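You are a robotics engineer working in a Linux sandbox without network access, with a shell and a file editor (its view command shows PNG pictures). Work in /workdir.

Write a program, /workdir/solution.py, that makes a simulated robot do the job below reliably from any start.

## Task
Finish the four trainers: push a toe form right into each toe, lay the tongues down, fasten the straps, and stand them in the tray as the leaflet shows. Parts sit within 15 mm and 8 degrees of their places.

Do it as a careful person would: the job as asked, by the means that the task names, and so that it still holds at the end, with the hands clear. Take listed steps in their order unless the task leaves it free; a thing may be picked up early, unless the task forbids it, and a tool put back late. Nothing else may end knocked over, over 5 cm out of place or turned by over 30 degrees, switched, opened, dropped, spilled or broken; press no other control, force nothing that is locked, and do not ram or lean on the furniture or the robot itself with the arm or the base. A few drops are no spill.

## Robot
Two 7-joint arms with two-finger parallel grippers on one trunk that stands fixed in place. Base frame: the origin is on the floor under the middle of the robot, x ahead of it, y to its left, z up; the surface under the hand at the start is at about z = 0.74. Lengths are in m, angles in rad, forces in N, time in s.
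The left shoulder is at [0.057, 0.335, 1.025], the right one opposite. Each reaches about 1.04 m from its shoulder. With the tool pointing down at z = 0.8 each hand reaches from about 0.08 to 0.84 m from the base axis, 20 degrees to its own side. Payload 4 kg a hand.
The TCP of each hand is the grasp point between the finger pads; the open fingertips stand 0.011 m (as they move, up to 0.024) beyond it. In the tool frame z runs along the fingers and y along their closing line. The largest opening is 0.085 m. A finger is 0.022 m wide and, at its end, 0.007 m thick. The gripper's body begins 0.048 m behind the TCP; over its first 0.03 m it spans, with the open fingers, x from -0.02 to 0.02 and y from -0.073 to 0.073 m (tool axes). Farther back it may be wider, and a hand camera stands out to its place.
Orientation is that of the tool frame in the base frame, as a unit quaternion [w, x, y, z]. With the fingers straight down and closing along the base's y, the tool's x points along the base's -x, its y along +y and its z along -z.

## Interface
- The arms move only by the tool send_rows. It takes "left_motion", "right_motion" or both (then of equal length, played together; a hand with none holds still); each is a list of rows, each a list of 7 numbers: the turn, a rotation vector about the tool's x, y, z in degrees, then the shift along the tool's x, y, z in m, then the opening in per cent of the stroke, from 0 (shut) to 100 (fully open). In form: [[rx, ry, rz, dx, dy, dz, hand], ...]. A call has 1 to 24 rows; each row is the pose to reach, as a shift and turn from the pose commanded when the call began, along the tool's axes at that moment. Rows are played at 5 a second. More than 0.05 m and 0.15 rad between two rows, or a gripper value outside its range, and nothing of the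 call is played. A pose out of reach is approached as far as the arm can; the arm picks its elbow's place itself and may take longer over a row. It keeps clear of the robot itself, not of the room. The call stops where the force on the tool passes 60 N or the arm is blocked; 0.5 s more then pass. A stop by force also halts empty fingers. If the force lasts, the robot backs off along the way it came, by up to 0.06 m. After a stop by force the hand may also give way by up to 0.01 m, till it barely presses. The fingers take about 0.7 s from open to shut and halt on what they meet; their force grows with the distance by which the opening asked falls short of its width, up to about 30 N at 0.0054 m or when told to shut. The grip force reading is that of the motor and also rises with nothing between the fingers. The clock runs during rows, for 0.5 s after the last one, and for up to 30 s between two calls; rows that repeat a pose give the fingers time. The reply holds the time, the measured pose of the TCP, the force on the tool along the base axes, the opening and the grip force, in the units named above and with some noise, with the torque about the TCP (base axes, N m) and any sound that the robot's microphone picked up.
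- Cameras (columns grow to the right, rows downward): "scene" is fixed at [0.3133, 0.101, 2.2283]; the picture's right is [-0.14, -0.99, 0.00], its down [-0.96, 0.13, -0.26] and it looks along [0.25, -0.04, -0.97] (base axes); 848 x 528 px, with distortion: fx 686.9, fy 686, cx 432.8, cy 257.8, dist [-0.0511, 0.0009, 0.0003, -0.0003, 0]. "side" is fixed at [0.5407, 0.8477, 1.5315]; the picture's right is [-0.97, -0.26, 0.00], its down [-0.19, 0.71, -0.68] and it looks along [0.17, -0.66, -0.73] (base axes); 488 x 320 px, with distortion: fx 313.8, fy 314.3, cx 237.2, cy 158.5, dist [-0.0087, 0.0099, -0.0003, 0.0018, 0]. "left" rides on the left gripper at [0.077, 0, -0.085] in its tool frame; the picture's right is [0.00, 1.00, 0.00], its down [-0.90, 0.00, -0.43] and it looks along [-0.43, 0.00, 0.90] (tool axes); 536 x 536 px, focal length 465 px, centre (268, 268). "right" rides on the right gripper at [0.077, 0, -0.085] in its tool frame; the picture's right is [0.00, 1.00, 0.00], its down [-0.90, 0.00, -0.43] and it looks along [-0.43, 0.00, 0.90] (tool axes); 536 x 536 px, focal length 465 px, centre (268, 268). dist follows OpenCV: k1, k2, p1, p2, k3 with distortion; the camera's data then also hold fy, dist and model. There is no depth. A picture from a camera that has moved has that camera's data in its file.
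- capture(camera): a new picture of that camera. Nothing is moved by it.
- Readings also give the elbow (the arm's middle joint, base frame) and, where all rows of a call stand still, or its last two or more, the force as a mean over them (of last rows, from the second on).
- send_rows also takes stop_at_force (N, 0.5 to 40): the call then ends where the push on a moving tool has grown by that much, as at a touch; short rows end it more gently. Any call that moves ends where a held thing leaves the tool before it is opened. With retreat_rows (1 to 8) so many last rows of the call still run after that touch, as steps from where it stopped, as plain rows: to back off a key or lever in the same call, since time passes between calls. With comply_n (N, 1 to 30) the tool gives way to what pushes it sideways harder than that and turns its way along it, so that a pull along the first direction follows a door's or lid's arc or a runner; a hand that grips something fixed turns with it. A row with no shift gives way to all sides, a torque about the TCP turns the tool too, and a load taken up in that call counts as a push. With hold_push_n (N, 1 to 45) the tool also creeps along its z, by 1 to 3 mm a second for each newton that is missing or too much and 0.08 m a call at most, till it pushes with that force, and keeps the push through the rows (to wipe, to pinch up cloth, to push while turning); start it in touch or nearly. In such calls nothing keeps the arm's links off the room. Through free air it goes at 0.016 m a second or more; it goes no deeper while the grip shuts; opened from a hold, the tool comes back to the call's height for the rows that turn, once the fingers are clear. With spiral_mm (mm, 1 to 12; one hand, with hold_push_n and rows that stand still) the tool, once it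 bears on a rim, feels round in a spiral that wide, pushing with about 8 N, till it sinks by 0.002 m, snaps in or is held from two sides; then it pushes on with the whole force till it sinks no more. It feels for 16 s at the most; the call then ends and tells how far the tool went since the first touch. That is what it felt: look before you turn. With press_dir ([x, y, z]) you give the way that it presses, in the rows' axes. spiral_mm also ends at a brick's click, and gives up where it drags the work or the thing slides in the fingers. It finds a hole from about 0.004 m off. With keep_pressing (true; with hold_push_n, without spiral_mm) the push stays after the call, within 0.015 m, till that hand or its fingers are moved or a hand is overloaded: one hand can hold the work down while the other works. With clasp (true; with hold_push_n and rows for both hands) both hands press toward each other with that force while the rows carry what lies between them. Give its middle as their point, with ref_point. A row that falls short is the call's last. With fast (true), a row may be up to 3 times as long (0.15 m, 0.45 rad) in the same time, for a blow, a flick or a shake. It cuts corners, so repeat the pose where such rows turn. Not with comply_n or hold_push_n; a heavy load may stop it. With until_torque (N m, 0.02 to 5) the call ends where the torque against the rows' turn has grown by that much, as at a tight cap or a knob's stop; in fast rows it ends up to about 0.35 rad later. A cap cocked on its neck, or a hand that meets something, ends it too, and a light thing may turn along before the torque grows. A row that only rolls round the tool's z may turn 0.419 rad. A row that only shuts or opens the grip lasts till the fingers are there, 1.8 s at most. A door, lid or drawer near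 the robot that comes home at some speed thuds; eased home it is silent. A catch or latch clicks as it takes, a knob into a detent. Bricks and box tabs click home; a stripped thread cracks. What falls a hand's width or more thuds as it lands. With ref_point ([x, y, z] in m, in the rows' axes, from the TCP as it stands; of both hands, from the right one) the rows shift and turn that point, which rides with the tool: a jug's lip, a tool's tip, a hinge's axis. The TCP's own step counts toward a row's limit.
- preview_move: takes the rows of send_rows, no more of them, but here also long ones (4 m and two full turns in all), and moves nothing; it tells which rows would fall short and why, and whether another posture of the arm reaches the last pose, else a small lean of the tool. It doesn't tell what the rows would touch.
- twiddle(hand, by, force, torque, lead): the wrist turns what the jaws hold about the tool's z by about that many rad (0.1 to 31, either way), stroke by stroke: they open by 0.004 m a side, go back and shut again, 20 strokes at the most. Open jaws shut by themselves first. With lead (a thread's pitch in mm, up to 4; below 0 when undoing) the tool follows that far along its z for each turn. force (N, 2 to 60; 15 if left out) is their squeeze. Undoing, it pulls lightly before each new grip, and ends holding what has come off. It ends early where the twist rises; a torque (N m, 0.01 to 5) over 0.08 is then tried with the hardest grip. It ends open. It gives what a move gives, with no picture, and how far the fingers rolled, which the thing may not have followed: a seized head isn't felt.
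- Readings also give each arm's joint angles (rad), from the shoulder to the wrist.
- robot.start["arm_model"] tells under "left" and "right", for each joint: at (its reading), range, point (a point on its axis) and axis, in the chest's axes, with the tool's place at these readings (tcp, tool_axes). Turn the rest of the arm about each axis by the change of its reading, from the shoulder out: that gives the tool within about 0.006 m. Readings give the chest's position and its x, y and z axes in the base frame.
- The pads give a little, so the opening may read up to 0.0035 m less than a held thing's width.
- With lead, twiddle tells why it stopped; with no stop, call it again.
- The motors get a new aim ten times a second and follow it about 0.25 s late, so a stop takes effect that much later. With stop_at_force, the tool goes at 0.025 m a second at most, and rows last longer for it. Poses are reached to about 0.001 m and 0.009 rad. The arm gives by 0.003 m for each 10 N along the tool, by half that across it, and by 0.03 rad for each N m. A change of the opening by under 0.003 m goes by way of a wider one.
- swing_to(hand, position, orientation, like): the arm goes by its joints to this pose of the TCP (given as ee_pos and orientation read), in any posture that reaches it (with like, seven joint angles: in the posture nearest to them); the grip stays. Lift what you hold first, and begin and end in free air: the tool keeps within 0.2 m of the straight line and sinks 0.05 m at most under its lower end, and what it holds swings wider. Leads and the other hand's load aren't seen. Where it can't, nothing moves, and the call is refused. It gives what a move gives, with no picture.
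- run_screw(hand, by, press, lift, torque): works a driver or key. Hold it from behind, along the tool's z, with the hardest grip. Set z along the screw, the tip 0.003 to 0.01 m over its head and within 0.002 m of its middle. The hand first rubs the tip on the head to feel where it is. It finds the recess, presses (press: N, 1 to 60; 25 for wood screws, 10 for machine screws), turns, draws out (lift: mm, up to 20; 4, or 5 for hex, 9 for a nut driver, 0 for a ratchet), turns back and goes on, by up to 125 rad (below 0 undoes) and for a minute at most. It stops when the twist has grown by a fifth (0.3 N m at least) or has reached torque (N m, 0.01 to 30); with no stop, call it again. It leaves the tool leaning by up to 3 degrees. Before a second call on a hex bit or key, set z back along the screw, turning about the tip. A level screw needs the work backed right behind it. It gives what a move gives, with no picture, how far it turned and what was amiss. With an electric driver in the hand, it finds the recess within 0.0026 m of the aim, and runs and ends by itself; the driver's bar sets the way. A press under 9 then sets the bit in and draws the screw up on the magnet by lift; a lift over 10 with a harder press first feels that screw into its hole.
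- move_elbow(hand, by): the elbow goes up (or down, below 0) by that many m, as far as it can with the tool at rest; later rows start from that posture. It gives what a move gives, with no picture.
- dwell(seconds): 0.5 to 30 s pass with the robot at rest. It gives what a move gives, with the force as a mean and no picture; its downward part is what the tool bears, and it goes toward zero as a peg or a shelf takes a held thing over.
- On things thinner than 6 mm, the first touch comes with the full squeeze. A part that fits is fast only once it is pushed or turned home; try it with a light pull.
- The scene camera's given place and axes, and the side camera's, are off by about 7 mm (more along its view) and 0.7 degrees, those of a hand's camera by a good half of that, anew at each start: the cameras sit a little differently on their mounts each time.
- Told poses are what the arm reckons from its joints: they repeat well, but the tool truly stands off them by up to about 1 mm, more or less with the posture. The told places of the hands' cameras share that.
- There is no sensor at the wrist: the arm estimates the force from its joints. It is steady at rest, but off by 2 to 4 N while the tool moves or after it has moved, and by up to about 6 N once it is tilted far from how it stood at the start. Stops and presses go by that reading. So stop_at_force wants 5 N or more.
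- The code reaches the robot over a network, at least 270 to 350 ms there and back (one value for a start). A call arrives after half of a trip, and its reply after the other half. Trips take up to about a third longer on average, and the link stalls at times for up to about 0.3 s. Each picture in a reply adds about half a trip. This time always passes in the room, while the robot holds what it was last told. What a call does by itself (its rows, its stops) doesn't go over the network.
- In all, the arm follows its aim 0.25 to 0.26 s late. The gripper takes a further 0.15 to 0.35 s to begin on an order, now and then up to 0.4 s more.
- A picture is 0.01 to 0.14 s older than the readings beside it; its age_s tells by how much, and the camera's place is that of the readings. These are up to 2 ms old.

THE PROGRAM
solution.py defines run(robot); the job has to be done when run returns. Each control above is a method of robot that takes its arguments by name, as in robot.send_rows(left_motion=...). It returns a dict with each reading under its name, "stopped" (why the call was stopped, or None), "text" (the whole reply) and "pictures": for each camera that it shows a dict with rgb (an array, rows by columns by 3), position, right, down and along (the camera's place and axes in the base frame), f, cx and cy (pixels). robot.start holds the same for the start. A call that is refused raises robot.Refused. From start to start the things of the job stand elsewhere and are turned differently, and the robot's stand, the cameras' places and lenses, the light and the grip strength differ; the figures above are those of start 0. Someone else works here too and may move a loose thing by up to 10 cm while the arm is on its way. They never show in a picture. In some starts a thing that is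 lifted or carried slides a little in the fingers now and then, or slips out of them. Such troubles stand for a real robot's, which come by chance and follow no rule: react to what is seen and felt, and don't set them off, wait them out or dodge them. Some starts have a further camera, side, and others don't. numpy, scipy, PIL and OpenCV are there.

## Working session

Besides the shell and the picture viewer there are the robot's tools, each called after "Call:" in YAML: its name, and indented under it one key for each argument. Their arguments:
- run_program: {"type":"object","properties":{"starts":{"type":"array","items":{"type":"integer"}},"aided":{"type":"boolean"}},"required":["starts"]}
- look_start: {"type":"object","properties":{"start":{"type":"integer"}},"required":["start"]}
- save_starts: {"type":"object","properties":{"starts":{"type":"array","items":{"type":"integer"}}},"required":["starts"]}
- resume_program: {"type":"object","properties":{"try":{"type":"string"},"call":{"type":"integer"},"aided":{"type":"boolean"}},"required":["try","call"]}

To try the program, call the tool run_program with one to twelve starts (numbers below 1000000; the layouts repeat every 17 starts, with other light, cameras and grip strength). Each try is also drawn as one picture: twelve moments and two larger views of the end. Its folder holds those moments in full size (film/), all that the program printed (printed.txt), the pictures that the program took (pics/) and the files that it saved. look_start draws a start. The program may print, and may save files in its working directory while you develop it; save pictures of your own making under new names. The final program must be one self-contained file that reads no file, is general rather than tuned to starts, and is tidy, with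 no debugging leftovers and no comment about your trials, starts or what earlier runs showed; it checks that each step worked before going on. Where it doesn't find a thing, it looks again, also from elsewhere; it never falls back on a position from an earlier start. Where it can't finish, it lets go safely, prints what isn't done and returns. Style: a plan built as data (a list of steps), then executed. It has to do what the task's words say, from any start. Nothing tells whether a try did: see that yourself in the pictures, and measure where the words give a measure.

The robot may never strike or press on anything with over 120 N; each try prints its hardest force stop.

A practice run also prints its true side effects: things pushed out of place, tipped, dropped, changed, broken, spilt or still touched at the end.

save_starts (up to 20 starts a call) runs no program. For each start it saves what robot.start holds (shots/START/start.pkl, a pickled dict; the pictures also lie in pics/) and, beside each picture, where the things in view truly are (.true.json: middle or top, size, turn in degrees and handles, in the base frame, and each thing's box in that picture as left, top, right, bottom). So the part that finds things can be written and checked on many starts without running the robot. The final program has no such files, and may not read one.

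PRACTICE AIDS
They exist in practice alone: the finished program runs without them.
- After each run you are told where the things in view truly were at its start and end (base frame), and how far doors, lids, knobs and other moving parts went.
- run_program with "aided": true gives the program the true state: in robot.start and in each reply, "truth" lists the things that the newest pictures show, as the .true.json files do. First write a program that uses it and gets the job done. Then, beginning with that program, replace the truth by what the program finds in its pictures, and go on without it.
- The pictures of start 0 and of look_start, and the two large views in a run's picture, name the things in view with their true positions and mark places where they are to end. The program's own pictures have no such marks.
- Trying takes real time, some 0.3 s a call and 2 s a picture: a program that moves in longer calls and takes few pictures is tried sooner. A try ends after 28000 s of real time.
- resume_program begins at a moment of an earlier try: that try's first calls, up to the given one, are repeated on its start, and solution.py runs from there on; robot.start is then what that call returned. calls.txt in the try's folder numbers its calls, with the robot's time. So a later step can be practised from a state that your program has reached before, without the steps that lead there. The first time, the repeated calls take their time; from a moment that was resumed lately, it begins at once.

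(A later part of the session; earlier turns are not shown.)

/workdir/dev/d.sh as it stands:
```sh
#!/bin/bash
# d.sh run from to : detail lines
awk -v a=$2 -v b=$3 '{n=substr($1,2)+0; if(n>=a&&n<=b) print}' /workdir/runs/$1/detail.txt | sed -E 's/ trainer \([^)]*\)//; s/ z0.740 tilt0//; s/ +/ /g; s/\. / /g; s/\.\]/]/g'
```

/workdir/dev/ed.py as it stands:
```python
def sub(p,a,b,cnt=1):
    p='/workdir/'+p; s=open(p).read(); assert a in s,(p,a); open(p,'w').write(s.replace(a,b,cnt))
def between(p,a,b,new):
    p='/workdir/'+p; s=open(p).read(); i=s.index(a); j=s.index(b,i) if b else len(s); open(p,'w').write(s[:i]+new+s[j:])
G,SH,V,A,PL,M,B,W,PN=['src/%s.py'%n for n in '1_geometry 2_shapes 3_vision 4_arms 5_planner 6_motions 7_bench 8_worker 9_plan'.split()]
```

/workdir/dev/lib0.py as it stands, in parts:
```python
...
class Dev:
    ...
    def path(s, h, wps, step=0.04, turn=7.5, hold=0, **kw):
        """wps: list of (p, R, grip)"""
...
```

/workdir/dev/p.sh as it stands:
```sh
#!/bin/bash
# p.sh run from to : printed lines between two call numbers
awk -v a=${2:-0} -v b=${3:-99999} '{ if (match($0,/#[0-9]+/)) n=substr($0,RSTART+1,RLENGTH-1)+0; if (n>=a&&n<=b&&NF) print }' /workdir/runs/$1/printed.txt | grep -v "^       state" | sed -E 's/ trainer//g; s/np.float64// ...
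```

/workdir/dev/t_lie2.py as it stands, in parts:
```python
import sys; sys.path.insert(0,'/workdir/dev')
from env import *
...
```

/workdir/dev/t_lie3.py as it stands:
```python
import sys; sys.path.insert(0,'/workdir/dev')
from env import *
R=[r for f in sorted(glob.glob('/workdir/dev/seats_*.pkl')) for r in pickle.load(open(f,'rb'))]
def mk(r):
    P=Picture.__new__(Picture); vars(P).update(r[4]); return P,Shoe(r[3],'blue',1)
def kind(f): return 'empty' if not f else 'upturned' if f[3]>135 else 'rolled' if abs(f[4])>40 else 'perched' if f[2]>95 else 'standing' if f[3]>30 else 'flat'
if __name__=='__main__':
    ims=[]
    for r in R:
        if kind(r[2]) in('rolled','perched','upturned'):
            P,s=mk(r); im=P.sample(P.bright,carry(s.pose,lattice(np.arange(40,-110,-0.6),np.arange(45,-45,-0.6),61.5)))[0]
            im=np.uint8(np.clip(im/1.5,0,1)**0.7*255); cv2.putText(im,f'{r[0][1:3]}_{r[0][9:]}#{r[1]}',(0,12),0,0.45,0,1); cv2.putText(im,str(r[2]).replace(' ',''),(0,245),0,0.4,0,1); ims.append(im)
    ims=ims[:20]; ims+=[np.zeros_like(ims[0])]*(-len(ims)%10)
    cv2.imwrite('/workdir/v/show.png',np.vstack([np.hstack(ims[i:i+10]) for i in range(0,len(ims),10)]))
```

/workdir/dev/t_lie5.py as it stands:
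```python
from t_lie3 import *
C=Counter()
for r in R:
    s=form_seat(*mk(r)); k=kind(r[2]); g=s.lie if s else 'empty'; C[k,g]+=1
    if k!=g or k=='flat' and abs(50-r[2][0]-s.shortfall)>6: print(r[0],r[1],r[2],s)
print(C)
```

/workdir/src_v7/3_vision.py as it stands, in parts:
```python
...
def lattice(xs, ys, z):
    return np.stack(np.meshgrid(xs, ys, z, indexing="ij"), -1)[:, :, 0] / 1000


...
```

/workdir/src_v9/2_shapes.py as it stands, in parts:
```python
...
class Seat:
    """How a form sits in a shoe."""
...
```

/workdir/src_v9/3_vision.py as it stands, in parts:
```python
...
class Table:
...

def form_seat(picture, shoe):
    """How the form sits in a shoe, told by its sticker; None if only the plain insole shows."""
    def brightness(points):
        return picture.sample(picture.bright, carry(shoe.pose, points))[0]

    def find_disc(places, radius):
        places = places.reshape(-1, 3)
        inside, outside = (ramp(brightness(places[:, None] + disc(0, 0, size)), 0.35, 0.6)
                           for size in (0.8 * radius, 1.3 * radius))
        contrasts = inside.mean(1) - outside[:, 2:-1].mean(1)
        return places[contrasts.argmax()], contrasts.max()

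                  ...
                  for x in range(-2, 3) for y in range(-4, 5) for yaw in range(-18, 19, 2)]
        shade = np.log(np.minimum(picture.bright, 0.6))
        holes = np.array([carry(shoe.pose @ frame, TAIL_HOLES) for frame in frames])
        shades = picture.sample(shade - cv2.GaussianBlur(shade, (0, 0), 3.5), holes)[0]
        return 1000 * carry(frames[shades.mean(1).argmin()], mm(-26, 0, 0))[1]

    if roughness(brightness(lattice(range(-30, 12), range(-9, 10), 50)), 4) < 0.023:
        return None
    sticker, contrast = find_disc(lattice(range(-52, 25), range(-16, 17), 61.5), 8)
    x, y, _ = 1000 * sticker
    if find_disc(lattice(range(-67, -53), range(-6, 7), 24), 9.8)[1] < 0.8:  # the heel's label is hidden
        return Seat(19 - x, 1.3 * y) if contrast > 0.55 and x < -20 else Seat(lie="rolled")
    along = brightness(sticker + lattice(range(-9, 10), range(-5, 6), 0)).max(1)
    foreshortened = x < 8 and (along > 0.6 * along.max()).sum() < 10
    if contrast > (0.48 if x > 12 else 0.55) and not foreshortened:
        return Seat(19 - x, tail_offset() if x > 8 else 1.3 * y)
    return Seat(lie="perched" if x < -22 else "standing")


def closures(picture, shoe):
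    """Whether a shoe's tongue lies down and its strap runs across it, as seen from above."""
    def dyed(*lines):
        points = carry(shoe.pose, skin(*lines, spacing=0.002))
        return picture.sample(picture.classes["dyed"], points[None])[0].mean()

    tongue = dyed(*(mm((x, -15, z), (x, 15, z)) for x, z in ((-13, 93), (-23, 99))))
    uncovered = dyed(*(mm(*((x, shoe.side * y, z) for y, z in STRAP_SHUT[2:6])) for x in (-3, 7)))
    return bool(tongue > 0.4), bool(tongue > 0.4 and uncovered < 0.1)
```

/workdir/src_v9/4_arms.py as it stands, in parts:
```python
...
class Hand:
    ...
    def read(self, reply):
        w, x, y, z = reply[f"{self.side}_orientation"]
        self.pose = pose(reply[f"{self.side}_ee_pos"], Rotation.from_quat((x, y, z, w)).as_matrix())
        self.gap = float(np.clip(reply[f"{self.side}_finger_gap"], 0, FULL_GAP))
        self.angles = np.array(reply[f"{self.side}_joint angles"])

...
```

View /workdir/v/show.png

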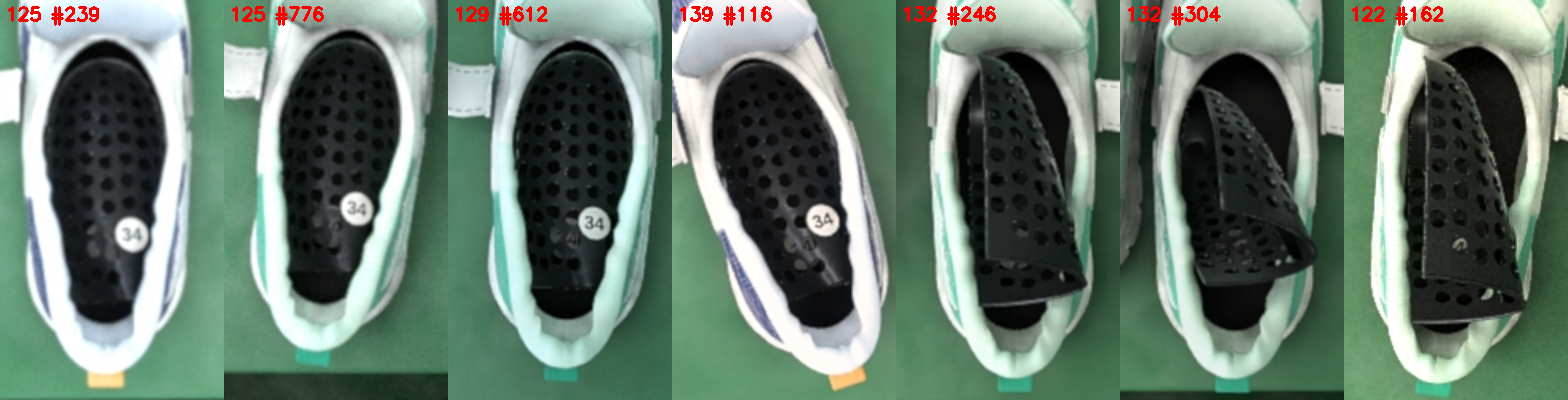

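```bash
cd /workdir && (cd dev && python3 t_lie2.py c $(cd ../runs; ls -d 035_start*)) && cat > /tmp/e.py <<'EOF'
exec(open('/workdir/dev/ed.py').read())
sub(V,'''    def find_disc(places, radius):
''','''    def find_disc(places, radius, dark_hours=range(2, 11)):
''')
sub(V,'outside[:, 2:-1].mean(1)','outside[:, list(dark_hours)].mean(1)')
between(V,'    sticker, contrast = find_disc(lattice(range(-52, 25)','    along = brightness(sticker','''    if find_disc(lattice(range(-67, -53), range(-6, 7), 24), 9.8)[1] < 0.8:  # the heel's label is hidden
        (x, y, _), contrast = find_disc(lattice(range(-62, -20), range(-18, 19), 61.5), 8.5, (0, 6))
        return Seat(19 - 1000 * x, 1300 * y) if contrast > 0.7 else Seat(lie="rolled")
    sticker, contrast = find_disc(lattice(range(-52, 25), range(-16, 17), 61.5), 8)
    x, y, _ = 1000 * sticker
''')
EOF
python3 /tmp/e.py; cd dev; python3 t_lie5.py | cut -c1-170; cat > /tmp/t.py <<'EOF'
import sys; sys.path.insert(0,'/workdir/dev')
from t_lie3 import *
import inspect as I
src=open('/workdir/src/3_vision.py').read(); src=src[src.index('def form_seat'):src.index('def closures')].replace('return Seat(19 - 1000 * x, 1300 * y) if contrast > 0.7 else Seat(lie="rolled")','return float(contrast)')
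exec(src); D={}
for r in R:
    s=form_seat(*mk(r))
    if isinstance(s,float): D.setdefault(kind(r[2]),[]).append(round(s,2))
for k,v in D.items(): print(k,len(v),sorted(v)[:8],sorted(v)[-8:])
EOF
python3 /tmp/t.py
```

```text
113
026_start102 235 (-8, 1, 57, 17, 0) Seat(shortfall=np.float64(49.0), skew=np.float64(3.9000000000000004), lie='flat')
026_start102 244 (-3, 2, 55, 16, 0) Seat(shortfall=np.float64(43.0), skew=np.float64(5.2), lie='flat')
026_start102 349 (-6, -1, 56, 17, 0) Seat(shortfall=np.float64(48.0), skew=np.float64(-1.3), lie='flat')
026_start102 358 (4, -2, 53, 14, 1) Seat(shortfall=np.float64(39.0), skew=np.float64(-1.3), lie='flat')
026_start105 425 (-10, 2, 57, 18, 1) Seat(shortfall=np.float64(50.0), skew=np.float64(3.9000000000000004), lie='flat')
026_start120 79 (-13, -1, 58, 19, 0) Seat(shortfall=np.float64(53.0), skew=np.float64(-5.2), lie='flat')
026_start120 88 (-12, -2, 58, 18, 0) Seat(shortfall=np.float64(50.0), skew=np.float64(-3.9000000000000004), lie='flat')
026_start120 121 (-7, -2, 56, 17, -1) Seat(shortfall=np.float64(47.0), skew=np.float64(-3.9000000000000004), lie='flat')
026_start120 275 (-11, 1, 58, 19, 0) Seat(shortfall=np.float64(51.0), skew=np.float64(2.6), lie='flat')
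026_start120 315 (6, 3, 52, 13, 1) Seat(shortfall=np.float64(37.0), skew=np.float64(3.9000000000000004), lie='flat')
026_start121 154 (-8, -2, 57, 18, 0) Seat(shortfall=np.float64(49.0), skew=np.float64(-1.3), lie='flat')
026_start121 163 (-7, -1, 56, 17, 0) Seat(shortfall=np.float64(47.0), skew=np.float64(-1.3), lie='flat')
026_start121 368 (-9, -1, 57, 18, 0) Seat(shortfall=np.float64(51.0), skew=np.float64(-3.9), lie='flat')
026_start122 102 (-2, -1, 55, 15, 1) Seat(shortfall=np.float64(45.0), skew=np.float64(-3.9000000000000004), lie='flat')
026_start122 171 (-4, 2, 55, 16, 1) Seat(shortfall=np.float64(45.0), skew=np.float64(3.9000000000000004), lie='flat')
026_start122 243 (-3, -2, 55, 16, 0) Seat(shortfall=np.float64(44.0), skew=np.float64(-2.6), lie='flat')
026_start123 61 (-6, -2, 56, 17, 0) Seat(shortfall=np.float64(47.0), skew=np.float64(-6.5), lie='flat')
026_start124 396 (-8, 2, 57, 18, 0) Seat(shortfall=np.float64(49.0), skew=np.float64(1.3), lie='flat')
026_start126 63 (-12, -1, 58, 20, -1) Seat(shortfall=np.float64(52.0), skew=np.float64(1.3), lie='flat')
026_start126 212 (-5, 2, 57, 8, -1) Seat(shortfall=inf, skew=0.0, lie='rolled')
026_start127 227 (-1, 1, 54, 14, 1) Seat(shortfall=np.float64(44.0), skew=np.float64(0.0), lie='flat')
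028_start102 71 (-5, -2, 56, 17, 0) Seat(shortfall=np.float64(47.0), skew=np.float64(-2.6), lie='flat')
028_start102 252 (-23, -9, 38, 152, -178) Seat(shortfall=inf, skew=0.0, lie='rolled')
028_start102 261 (-22, -9, 38, 152, -178) Seat(shortfall=inf, skew=0.0, lie='rolled')
028_start102 348 (-6, -1, 56, 17, 0) Seat(shortfall=np.float64(47.0), skew=np.float64(-2.6), lie='flat')
028_start102 424 (-5, 1, 56, 17, 0) Seat(shortfall=np.float64(47.0), skew=np.float64(1.3), lie='flat')
028_start120 64 (-11, -1, 58, 19, 0) Seat(shortfall=np.float64(53.0), skew=np.float64(-6.5), lie='flat')
028_start120 176 (-11, 1, 58, 19, -1) Seat(shortfall=np.float64(52.0), skew=np.float64(1.3), lie='flat')
028_start120 224 (-13, -2, 58, 19, -1) Seat(shortfall=np.float64(54.0), skew=np.float64(-5.2), lie='flat')
028_start121 411 (-13, -1, 58, 20, 0) Seat(shortfall=np.float64(53.0), skew=np.float64(-1.3), lie='flat')
028_start123 178 (-3, 2, 55, 16, -1) Seat(shortfall=np.float64(44.0), skew=np.float64(3.9000000000000004), lie='flat')
028_start123 255 (-7, -2, 56, 18, 0) Seat(shortfall=np.float64(48.0), skew=np.float64(-2.6), lie='flat')
028_start123 331 (-7, 0, 57, 18, -1) Seat(shortfall=np.float64(50.0), skew=np.float64(0.0), lie='flat')
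028_start124 93 (-2, -2, 98, 76, -3) Seat(shortfall=inf, skew=0.0, lie='standing')
028_start124 105 (2, -1, 79, 93, -2) Seat(shortfall=inf, skew=0.0, lie='perched')
028_start124 422 (-5, 1, 56, 17, -1) Seat(shortfall=np.float64(47.0), skew=np.float64(2.6), lie='flat')
028_start125 123 (-1, -2, 54, 15, 0) Seat(shortfall=np.float64(43.0), skew=np.float64(-3.9000000000000004), lie='flat')
028_start125 261 (-25, -3, 63, 86, -77) Seat(shortfall=np.float64(62.0), skew=np.float64(22.1), lie='flat')
028_start125 463 (-8, -2, 56, 18, -1) Seat(shortfall=np.float64(49.0), skew=np.float64(-3.9000000000000004), lie='flat')
028_start125 604 (-11, 2, 57, 19, 0) Seat(shortfall=np.float64(51.0), skew=np.float64(1.3), lie='flat')
028_start126 54 (-10, -2, 57, 18, 0) Seat(shortfall=np.float64(50.0), skew=np.float64(-5.2), lie='flat')
028_start126 158 (-4, 1, 55, 16, 0) Seat(shortfall=np.float64(46.0), skew=np.float64(2.6), lie='flat')
028_start126 205 (-11, -1, 58, 18, 1) Seat(shortfall=np.float64(53.0), skew=np.float64(-2.6), lie='flat')
028_start127 86 (-11, -2, 57, 18, -2) Seat(shortfall=np.float64(52.0), skew=np.float64(-7.8), lie='flat')
028_start127 248 (-9, -1, 57, 18, 0) Seat(shortfall=np.float64(51.0), skew=np.float64(-3.9000000000000004), lie='flat')
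028_start127 376 (-8, 1, 57, 18, -1) Seat(shortfall=np.float64(51.0), skew=np.float64(-2.6), lie='flat')
031_start102 95 (-17, -1, 70, 35, 2) Seat(shortfall=np.float64(46.0), skew=np.float64(-1.3), lie='flat')
031_start102 152 (-9, 2, 57, 19, -1) Seat(shortfall=np.float64(50.0), skew=np.float64(2.6), lie='flat')
031_start102 285 (-5, -2, 56, 15, 0) Seat(shortfall=np.float64(48.0), skew=np.float64(-5.2), lie='flat')
031_start102 369 (-8, 1, 57, 17, -1) Seat(shortfall=np.float64(50.0), skew=np.float64(0.0), lie='flat')
031_start124 50 (-6, -1, 56, 17, 1) Seat(shortfall=np.float64(48.0), skew=np.float64(-1.3), lie='flat')
031_start124 247 (-5, -2, 55, 17, 0) Seat(shortfall=np.float64(47.0), skew=np.float64(-2.6), lie='flat')
031_start124 333 (-9, 1, 57, 18, 0) Seat(shortfall=np.float64(51.0), skew=np.float64(2.6), lie='flat')
031_start125 114 (-6, -1, 56, 18, 0) Seat(shortfall=np.float64(48.0), skew=np.float64(-2.6), lie='flat')
031_start125 309 (-5, -2, 56, 17, 0) Seat(shortfall=np.float64(47.0), skew=np.float64(-1.3), lie='flat')
031_start125 455 (-13, 2, 58, 19, 1) Seat(shortfall=np.float64(53.0), skew=np.float64(5.2), lie='flat')
031_start128 109 (-12, -1, 58, 19, 0) Seat(shortfall=np.float64(55.0), skew=np.float64(-7.8), lie='flat')
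031_start128 298 (-11, -2, 57, 18, -1) Seat(shortfall=np.float64(52.0), skew=np.float64(-5.2), lie='flat')
031_start129 96 (-13, -1, 58, 20, 0) Seat(shortfall=np.float64(55.0), skew=np.float64(-6.5), lie='flat')
031_start129 191 (-12, 2, 58, 19, 0) Seat(shortfall=np.float64(53.0), skew=np.float64(1.3), lie='flat')
031_start129 269 (-13, -2, 58, 19, 0) Seat(shortfall=np.float64(53.0), skew=np.float64(-3.9), lie='flat')
031_start132 84 (-2, -2, 55, 16, -1) Seat(shortfall=np.float64(45.0), skew=np.float64(-2.6), lie='flat')
031_start132 173 (-6, 1, 56, 17, -1) Seat(shortfall=np.float64(49.0), skew=np.float64(0.0), lie='flat')
031_start132 252 (-14, -2, 59, 20, 0) Seat(shortfall=np.float64(54.0), skew=np.float64(-3.9), lie='flat')
031_start133 67 (-14, -1, 59, 19, 0) Seat(shortfall=np.float64(55.0), skew=np.float64(-2.6), lie='flat')
031_start133 140 (-12, 1, 58, 19, 0) Seat(shortfall=np.float64(53.0), skew=np.float64(2.6), lie='flat')
031_start133 343 (-11, 2, 57, 18, 1) Seat(shortfall=np.float64(53.0), skew=np.float64(2.6), lie='flat')
031_start134 68 (-13, -2, 58, 20, -1) Seat(shortfall=np.float64(53.0), skew=np.float64(-2.6), lie='flat')
031_start134 145 (-10, 2, 57, 19, 2) Seat(shortfall=np.float64(51.0), skew=np.float64(2.6), lie='flat')
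032_start132 215 (-32, 9, 76, 66, 70) Seat(shortfall=np.float64(69.0), skew=np.float64(22.1), lie='flat')
032_start133 262 (-27, 11, 74, 63, 67) Seat(shortfall=np.float64(63.0), skew=np.float64(23.4), lie='flat')
034_start124 122 (-3, -1, 55, 16, 0) Seat(shortfall=np.float64(45.0), skew=np.float64(-2.6), lie='flat')
034_start124 195 (-9, -1, 57, 18, 1) Seat(shortfall=np.float64(50.0), skew=np.float64(-3.9000000000000004), lie='flat')
034_start128 215 (-27, 0, 52, 138, 171) Seat(shortfall=inf, skew=0.0, lie='rolled')
034_start128 225 (-23, -1, 34, 166, 176) Seat(shortfall=inf, skew=0.0, lie='rolled')
034_start128 268 (-22, -1, 34, 166, 177) Seat(shortfall=inf, skew=0.0, lie='rolled')
034_start128 399 (-7, 0, 57, 18, -1) Seat(shortfall=np.float64(49.0), skew=np.float64(1.3), lie='flat')
034_start128 473 (-58, -7, 102, 8, -12) Seat(shortfall=inf, skew=0.0, lie='rolled')
034_start128 514 (-9, 1, 57, 17, 0) Seat(shortfall=np.float64(50.0), skew=np.float64(2.6), lie='flat')
034_start129 95 (-13, 0, 58, 20, 1) Seat(shortfall=np.float64(54.0), skew=np.float64(-5.2), lie='flat')
034_start129 175 (-12, 2, 57, 19, 1) Seat(shortfall=np.float64(53.0), skew=np.float64(1.3), lie='flat')
034_start129 327 (-11, -3, 58, 19, -2) Seat(shortfall=np.float64(52.0), skew=np.float64(-1.3), lie='flat')
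034_start131 381 (-9, -3, 57, 18, 0) Seat(shortfall=np.float64(50.0), skew=np.float64(-5.2), lie='flat')
034_start134 117 (-11, 1, 58, 19, 0) Seat(shortfall=np.float64(51.0), skew=np.float64(0.0), lie='flat')
034_start134 180 (-2, -2, 54, 15, -1) Seat(shortfall=np.float64(44.0), skew=np.float64(-5.2), lie='flat')
034_start134 273 (-8, 1, 57, 18, -1) Seat(shortfall=np.float64(50.0), skew=np.float64(0.0), lie='flat')
034_start134 417 (-11, -2, 57, 19, -1) Seat(shortfall=np.float64(52.0), skew=np.float64(-6.5), lie='flat')
034_start136 160 (-10, -1, 57, 19, 0) Seat(shortfall=np.float64(50.0), skew=np.float64(-2.6), lie='flat')
034_start136 228 (-6, 1, 56, 17, 0) Seat(shortfall=np.float64(48.0), skew=np.float64(3.9000000000000004), lie='flat')
034_start136 292 (-8, 2, 56, 18, -1) Seat(shortfall=np.float64(49.0), skew=np.float64(2.6), lie='flat')
034_start136 463 (-9, -1, 57, 18, 0) Seat(shortfall=np.float64(51.0), skew=np.float64(-2.6), lie='flat')
034_start137 277 (-8, -2, 56, 17, -3) Seat(shortfall=np.float64(50.0), skew=np.float64(-2.6), lie='flat')
034_start137 406 (-7, 1, 57, 18, -1) Seat(shortfall=np.float64(48.0), skew=np.float64(1.3), lie='flat')
034_start139 82 (-12, -2, 58, 19, 1) Seat(shortfall=np.float64(53.0), skew=np.float64(-2.6), lie='flat')
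034_start139 145 (-8, 1, 57, 18, -1) Seat(shortfall=np.float64(49.0), skew=np.float64(0.0), lie='flat')
034_start139 204 (-13, 2, 58, 20, 1) Seat(shortfall=np.float64(53.0), skew=np.float64(1.3), lie='flat')
034_start139 263 (-5, -1, 56, 17, 1) Seat(shortfall=np.float64(47.0), skew=np.float64(-1.3), lie='flat')
034_start140 65 (-11, -2, 57, 19, 0) Seat(shortfall=np.float64(52.0), skew=np.float64(-6.5), lie='flat')
034_start140 271 (-7, 1, 56, 18, 0) Seat(shortfall=np.float64(49.0), skew=np.float64(2.6), lie='flat')
034_start140 416 (-2, -3, 54, 15, -2) Seat(shortfall=np.float64(45.0), skew=np.float64(-7.800000000000001), lie='flat')
034_start140 513 (-7, 2, 56, 18, 0) Seat(shortfall=np.float64(49.0), skew=np.float64(2.6), lie='flat')
035_start120 895 (-13, 1, 58, 19, 0) Seat(shortfall=np.float64(54.0), skew=np.float64(-1.3), lie='flat')
035_start122 83 (-17, 0, 59, 21, 1) Seat(shortfall=np.float64(57.0), skew=np.float64(1.3), lie='flat')
035_start122 92 (-16, 0, 58, 19, 1) Seat(shortfall=np.float64(53.0), skew=np.float64(1.3), lie='flat')
035_start125 649 (-8, 1, 57, 18, 0) Seat(shortfall=np.float64(49.0), skew=np.float64(0.0), lie='flat')
035_start126 228 (-7, 1, 56, 18, -1) Seat(shortfall=np.float64(49.0), skew=np.float64(1.3), lie='flat')
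035_start126 320 (-8, -2, 57, 17, -1) Seat(shortfall=np.float64(50.0), skew=np.float64(-2.6), lie='flat')
035_start126 461 (-18, -2, 60, 20, 0) Seat(shortfall=np.float64(58.0), skew=np.float64(-1.3), lie='flat')
035_start126 468 (-17, -2, 59, 19, -1) Seat(shortfall=np.float64(57.0), skew=np.float64(-3.9), lie='flat')
035_start129 457 (-10, 2, 57, 19, 0) Seat(shortfall=np.float64(51.0), skew=np.float64(-1.3), lie='flat')
035_start129 721 (-8, 2, 57, 18, -1) Seat(shortfall=np.float64(49.0), skew=np.float64(2.6), lie='flat')
035_start132 162 (-7, -2, 56, 17, -1) Seat(shortfall=np.float64(49.0), skew=np.float64(-5.2), lie='flat')
035_start132 380 (-8, 1, 57, 18, 0) Seat(shortfall=np.float64(50.0), skew=np.float64(1.3), lie='flat')
035_start132 807 (-9, 1, 57, 18, 1) Seat(shortfall=np.float64(51.0), skew=np.float64(2.6), lie='flat')
035_start137 64 (-13, -2, 58, 19, -1) Seat(shortfall=np.float64(54.0), skew=np.float64(-9.1), lie='flat')
035_start137 270 (-7, 1, 56, 18, 0) Seat(shortfall=np.float64(48.0), skew=np.float64(0.0), lie='flat')
035_start137 751 (-6, 1, 56, 17, -1) Seat(shortfall=np.float64(48.0), skew=np.float64(2.6), lie='flat')
035_start139 418 (-9, 2, 57, 19, 0) Seat(shortfall=np.float64(50.0), skew=np.float64(1.3), lie='flat')
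Counter({('flat', 'flat'): 400, ('empty', 'empty'): 168, ('standing', 'standing'): 42, ('rolled', 'rolled'): 18, ('upturned', 'rolled'): 5, ('rolled', 'flat'): 3, ('flat'
flat 78 [0.62, 0.71, 0.72, 0.77, 0.78, 0.78, 0.81, 0.81] [1.0, 1.0, 1.0, 1.0, 1.0, 1.0, 1.0, 1.0]
upturned 5 [0.42, 0.56, 0.6, 0.64, 0.64] [0.42, 0.56, 0.6, 0.64, 0.64]
rolled 21 [0.34, 0.36, 0.39, 0.42, 0.42, 0.42, 0.44, 0.46] [0.58, 0.58, 0.62, 0.63, 0.63, 0.74, 0.85, 0.99]
perched 1 [0.55] [0.55]
```

```bash
cd /workdir/dev; cat > /tmp/t.py <<'EOF'
import sys; sys.path.insert(0,'/workdir/dev')
from t_lie3 import *
src0=open('/workdir/src/3_vision.py').read(); src0=src0[src0.index('def form_seat'):src0.index('def closures')].replace('return Seat(19 - 1000 * x, 1300 * y) if contrast > 0.7 else Seat(lie="rolled")','return float(contrast)')
for hours,expr,ymax,rad in itertools.product(['(0, 6)'],['outside[:,[0,1,5,6,7,11]].mean(1)','np.sort(outside)[:,:9].mean(1)','np.minimum(outside[:,:7].mean(1),outside[:,[0,6,7,8,9,10,11]].mean(1))'],[18,16],[8.5]):
    src=src0.replace('outside[:, list(dark_hours)].mean(1)',f'({expr} if dark_hours==(0,6) else outside[:, list(dark_hours)].mean(1))').replace('range(-18, 19), 61.5), 8.5',f'range(-{ymax}, {ymax+1}), 61.5), {rad}')
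    exec(src); D={}
    for r in R:
        s=form_seat(*mk(r))
        if isinstance(s,float): D.setdefault(kind(r[2])=='flat',[]).append((round(s,2),r[2]))
    print(expr,ymax,rad,'\n  ',sorted(D[True])[:4],'\n  ',sorted(D[False])[-5:])
EOF
python3 /tmp/t.py
```

```text
outside[:,[0,1,5,6,7,11]].mean(1) 18 8.5 
   [(0.51, (-5, 2, 57, 8, -1)), (0.59, (-3, -5, 54, 12, -4)), (0.71, (-7, -4, 57, 9, 0)), (0.73, (-11, -2, 57, 18, -1))] 
   [(0.48, (-23, -9, 38, 152, -178)), (0.48, (-22, -1, 34, 166, 177)), (0.53, (-22, -9, 38, 152, -178)), (0.55, (-58, -7, 102, 8, -12)), (0.66, (-25, -3, 63, 86, -77))]
outside[:,[0,1,5,6,7,11]].mean(1) 16 8.5 
   [(0.51, (-5, 2, 57, 8, -1)), (0.59, (-3, -5, 54, 12, -4)), (0.71, (-7, -4, 57, 9, 0)), (0.73, (-11, -2, 57, 18, -1))] 
   [(0.48, (-23, -9, 38, 152, -178)), (0.48, (-22, -1, 34, 166, 177)), (0.53, (-22, -9, 38, 152, -178)), (0.55, (-58, -7, 102, 8, -12)), (0.59, (-25, -3, 63, 86, -77))]
np.sort(outside)[:,:9].mean(1) 18 8.5 
   [(0.76, (-26, -6, 51, 19, -2)), (0.82, (-24, -7, 51, 19, -1)), (0.84, (-17, -7, 51, 18, -3)), (0.85, (-22, 6, 51, 19, -2))] 
   [(0.56, (-27, 11, 74, 63, 67)), (0.58, (-22, -9, 38, 152, -178)), (0.69, (-25, -3, 63, 86, -77)), (0.79, (-22, -1, 34, 166, 177)), (0.82, (-23, -1, 34, 166, 176))]
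np.sort(outside)[:,:9].mean(1) 16 8.5 
   [(0.76, (-26, -6, 51, 19, -2)), (0.82, (-24, -7, 51, 19, -1)), (0.84, (-17, -7, 51, 18, -3)), (0.85, (-22, 6, 51, 19, -2))] 
   [(0.54, (-34, 3, 59, 129, 177)), (0.58, (-22, -9, 38, 152, -178)), (0.69, (-25, -3, 63, 86, -77)), (0.79, (-22, -1, 34, 166, 177)), (0.82, (-23, -1, 34, 166, 176))]
np.minimum(outside[:,:7].mean(1),outside[:,[0,6,7,8,9,10,11]].mean(1)) 18 8.5 
   [(0.77, (-26, -6, 51, 19, -2)), (0.77, (-24, -7, 51, 19, -1)), (0.78, (-30, -7, 52, 18, -1)), (0.78, (-22, -6, 51, 19, 1))] 
   [(0.64, (-23, -1, 34, 166, 176)), (0.65, (-32, 9, 76, 66, 70)), (0.66, (-22, -1, 34, 166, 177)), (0.72, (-27, 11, 74, 63, 67)), (0.75, (-25, -3, 63, 86, -77))]
np.minimum(outside[:,:7].mean(1),outside[:,[0,6,7,8,9,10,11]].mean(1)) 16 8.5 
   [(0.77, (-26, -6, 51, 19, -2)), (0.77, (-24, -7, 51, 19, -1)), (0.78, (-30, -7, 52, 18, -1)), (0.78, (-22, -6, 51, 19, 1))] 
   [(0.58, (-32, 9, 76, 66, 70)), (0.58, (-22, -9, 38, 152, -178)), (0.64, (-23, -1, 34, 166, 176)), (0.66, (-22, -1, 34, 166, 177)), (0.75, (-25, -3, 63, 86, -77))]
```

```bash
cd /workdir && cat > /tmp/e.py <<'EOF'
exec(open('/workdir/dev/ed.py').read())
sub(V,'def find_disc(places, radius, dark_hours=range(2, 11)):\n','def find_disc(places, radius, by_collar=False):\n        """The likeliest bright disc in the dark; it may touch the tongue ahead, or a collar."""\n')
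sub(V,'''        contrasts = inside.mean(1) - outside[:, list(dark_hours)].mean(1)
''','''        outside = np.sort(outside)[:, :9] if by_collar else outside[:, 2:-1]
        contrasts = inside.mean(1) - outside.mean(1)
''')
sub(V,'range(-18, 19), 61.5), 8.5, (0, 6))','range(-16, 17), 61.5), 8.5, True)')
EOF
python3 /tmp/e.py; sed -i 's/ or k==.flat. and abs(50-r\[2\]\[0\]-s.shortfall)>6//' dev/t_lie5.py; (cd dev; python3 t_lie5.py | tail -1); ls runs/035_start120/cap_1[0-4]*.pkl runs/035_start122/cap_1[789]*.pkl runs/035_start122/cap_38*.pkl runs/035_start137/cap_55*.pkl  runs/035_start139/cap_33*.pkl | sed 's/.*start//; s/.cap_/:/; s/.pkl//' | tr '\n' ' '; dev/p.sh 035_start122 162 200 | cut -c1-200 | head -20;  dev/p.sh 035_start122 430 450 | cut -c1-300 | head -12; dev/d.sh 035_start129 686 692 | cut -c1-200
```

```text
Counter({('flat', 'flat'): 401, ('empty', 'empty'): 168, ('standing', 'standing'): 42, ('rolled', 'rolled'): 21, ('upturned', 'rolled'): 3, ('upturned', 'flat'): 2, ('perched', 'standing'): 1, ('standing', 'perched'): 1, ('standing', 'flat'): 1, ('perched', 'perched'): 1, ('perched', 'rolled'): 1})
120:1001 120:1005 120:1007 120:1010 120:1013 120:1015 120:1018 120:1020 120:1023 120:1027 120:1038 120:1041 120:1043 120:1045 120:1047 120:1049 120:1052 120:1054 120:1057 120:1060 120:1062 120:1065 120:1067 120:1069 120:1074 120:1085 120:1088 120:109 120:1091 120:1093 120:1097 120:1109 120:111 120:1111 120:1113 120:1117 120:1128 120:1132 120:1136 120:114 120:1149 120:1152 120:1158 120:1162 120:1168 120:117 120:1171 120:1185 120:1188 120:119 120:1202 120:1206 120:121 120:1212 120:1225 120:1228 120:123 120:1230 120:1232 120:1234 120:1236 120:1238 120:1240 120:1242 120:1244 120:1246 120:1248 120:125 120:1250 120:1252 120:1254 120:1256 120:1258 120:1260 120:1262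 120:1264 120:1266 120:1268 120:1270 120:1272 120:1274 120:1276 120:1278 120:128 120:1280 120:1282 120:1284 120:1286 120:1288 120:1290 120:1292 120:1294 120:1296 120:1298 120:130 120:1300 120:1302 120:1304 120:1306 120:1308 120:1310 120:1312 120:1314 120:1316 120:1318 120:1320 120:1322 120:1324 120:1326 120:1328 120:133 120:1330 120:1332 120:1335 120:1337 120:1340 120:1343 120:1345 120:1348 120:1350 120:1352 120:1354 120:1356 120:1358 120:136 120:1360 120:1362 120:1364 120:1366 120:1368 120:1370 120:1372 120:1374 120:1376 120:1378 120:138 120:1380 120:1382 120:1384 120:1386 120:1388 120:1390 120:1392 120:1394 120:1396 120:1398 120:1400 120:1402 120:1404 120:1406 120:1408 120:141 120:1410 120:1412 120:1414 120:1416 120:1418 120:1420 120:1422 120:1424 120:1426 120:1429 120:143 120:1431 120:1434 120:1437 120:1439 120:1442 120:1444 120:1446 120:1448 120:145 120:1450 120:1452 120:1454 120:1456 120:1458 120:1460 120:1462 120:1464 120:1466 120:1468 120:1470 120:1472 120:1474 120:1476 120:1478 120:1480 120:1482 120:1484 120:1486 120:1488 120:1490 120:1492 120:1494 120:1496 120:1498 122:179 122:181 122:183 122:185 122:187 122:189 122:191 122:193 122:195 122:197 122:199 122:381 122:383 122:385 137:551 137:553 137:555 139:330 139:332 139:334 139:336 139:339  #162 saw green left (0.642,-0.365,-7) err(-0.1,-2.0,-0.4) T/S [60.0, 86.0] form [-32. -1. 78.] t100 y-102
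#162 t432 extract_form green left -45
#162 t432 move_form form [right cost 7.3 at [ 0.579 -0.357 0.903] yaw -7 tilt 20 roll 0] green left
 #168 TRUE MOVE green left [ 0.642 -0.363 0.793] -> [ 0.641 -0.352 0.793] yaw -106.0 tilt 0
 #170 TRUE MOVE green left [ 0.641 -0.352 0.793] -> [ 0.673 -0.34 0.793] yaw -119.0 tilt 0
 INHAND #170 t451 carry_form:1802 r [0.622 0.006 0.944] g13.7 F[-1.3, 1.3, -1.5] inhand [-16. 5. -13.] dtilt 50 dyaw -165
 #174 TRUE MOVE toe form3 [0.642 0.035 0.791] -> [0.64 0.022 0.756] yaw 102.0 tilt 169
#181 t467 search green left
toe form in the green left: lost sight of the green left
#185 t474 recover
#185 t474 search green left
#189 t481 search green left
#193 t488 search green left
toe form in the green left: lost sight of the green left
#197 t495 recover
#197 t495 search green left
 #430 saw blue left (0.641,0.422,3) err(0.1,-1.3,-0.3) T/S [71.9, 88.0] form [ 36. -51. 81.] t111 y-157
#430 t957 put_form_in blue left
 #432 saw form (0.685,0.154,2) err(-1.3,-0.7,178.5) z0.725 tilt169
#432 t962 move_form form [right cost 4.6 at [0.675 0.154 0.834] yaw 2 tilt 60 roll 0]
 INHAND #440 t986 carry_form:1802 r [0.675 0.126 0.831] g58.9 F[0.7, 1.6, -1.8] inhand [ 1. -0. -11.] dtilt -47 dyaw -17
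 #446 send_rows right hand out of reach, approached as far as the arm can: row 2 (row 2: the arm would meet the other arm; short by 0.023 m and 0.0 rad) [-0.8, 0.2, -1.2]
toe form in the blue left: the right hand was stopped on its way
#446 t995 recover
 #447 send_rows right hand out of reach, approached as far as the arm can: row 1 (row 1: the arm would meet the other arm; short by 0.02 m and 0.0 rad) [-0.4, 0.5, -1.3]
 #448 send_rows right hand out of reach, approached as far as the arm can: row 1 (row 1: the arm would meet the other arm; short by 0.02 m and 0.0 rad) [-0.2, 0.9, -1.5]
toe form in the blue left: the right hand was stopped on its way
#448 t997 recover
#686 t1581 carry_form:1792 l [0.843 0.344 0.83 ] g64.3 F[2.2, -0.3, -2.8] | blue left err(-0.3,-0.7,-0.9) T/S [60.0, 86.0]
#688 t1585 carry_form:1796 l [0.846 0.345 0.78 ] g64.3 F[3.4, 0.4, -1.5] | blue left err(-0.3,-0.7,-0.9) T/S [60.0, 86.0]
#689 t1587 carry_form:1798 l [0.846 0.345 0.78 ] g47.4 F[3.6, 0.6, -1.1] | blue left err(-0.3,-0.7,-0.9) T/S [60.0, 86.0]
#690 t1591 carry_form:1802 l [0.77 0.134 0.812] g45.1 F[2.2, 0.1, -3.7] inhand [-10 0 -27] dtilt -0 dyaw -2
#691 t1592 recover:1780 l [0.77 0.134 0.812] g45.1 F[2.2, -0.1, -3.5] inhand [-10 0 -27] dtilt -0 dyaw -2
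#692 t1594 let_go:1760 l [0.77 0.134 0.812] g64.3 F[2.3, -0.2, -3.5]
```

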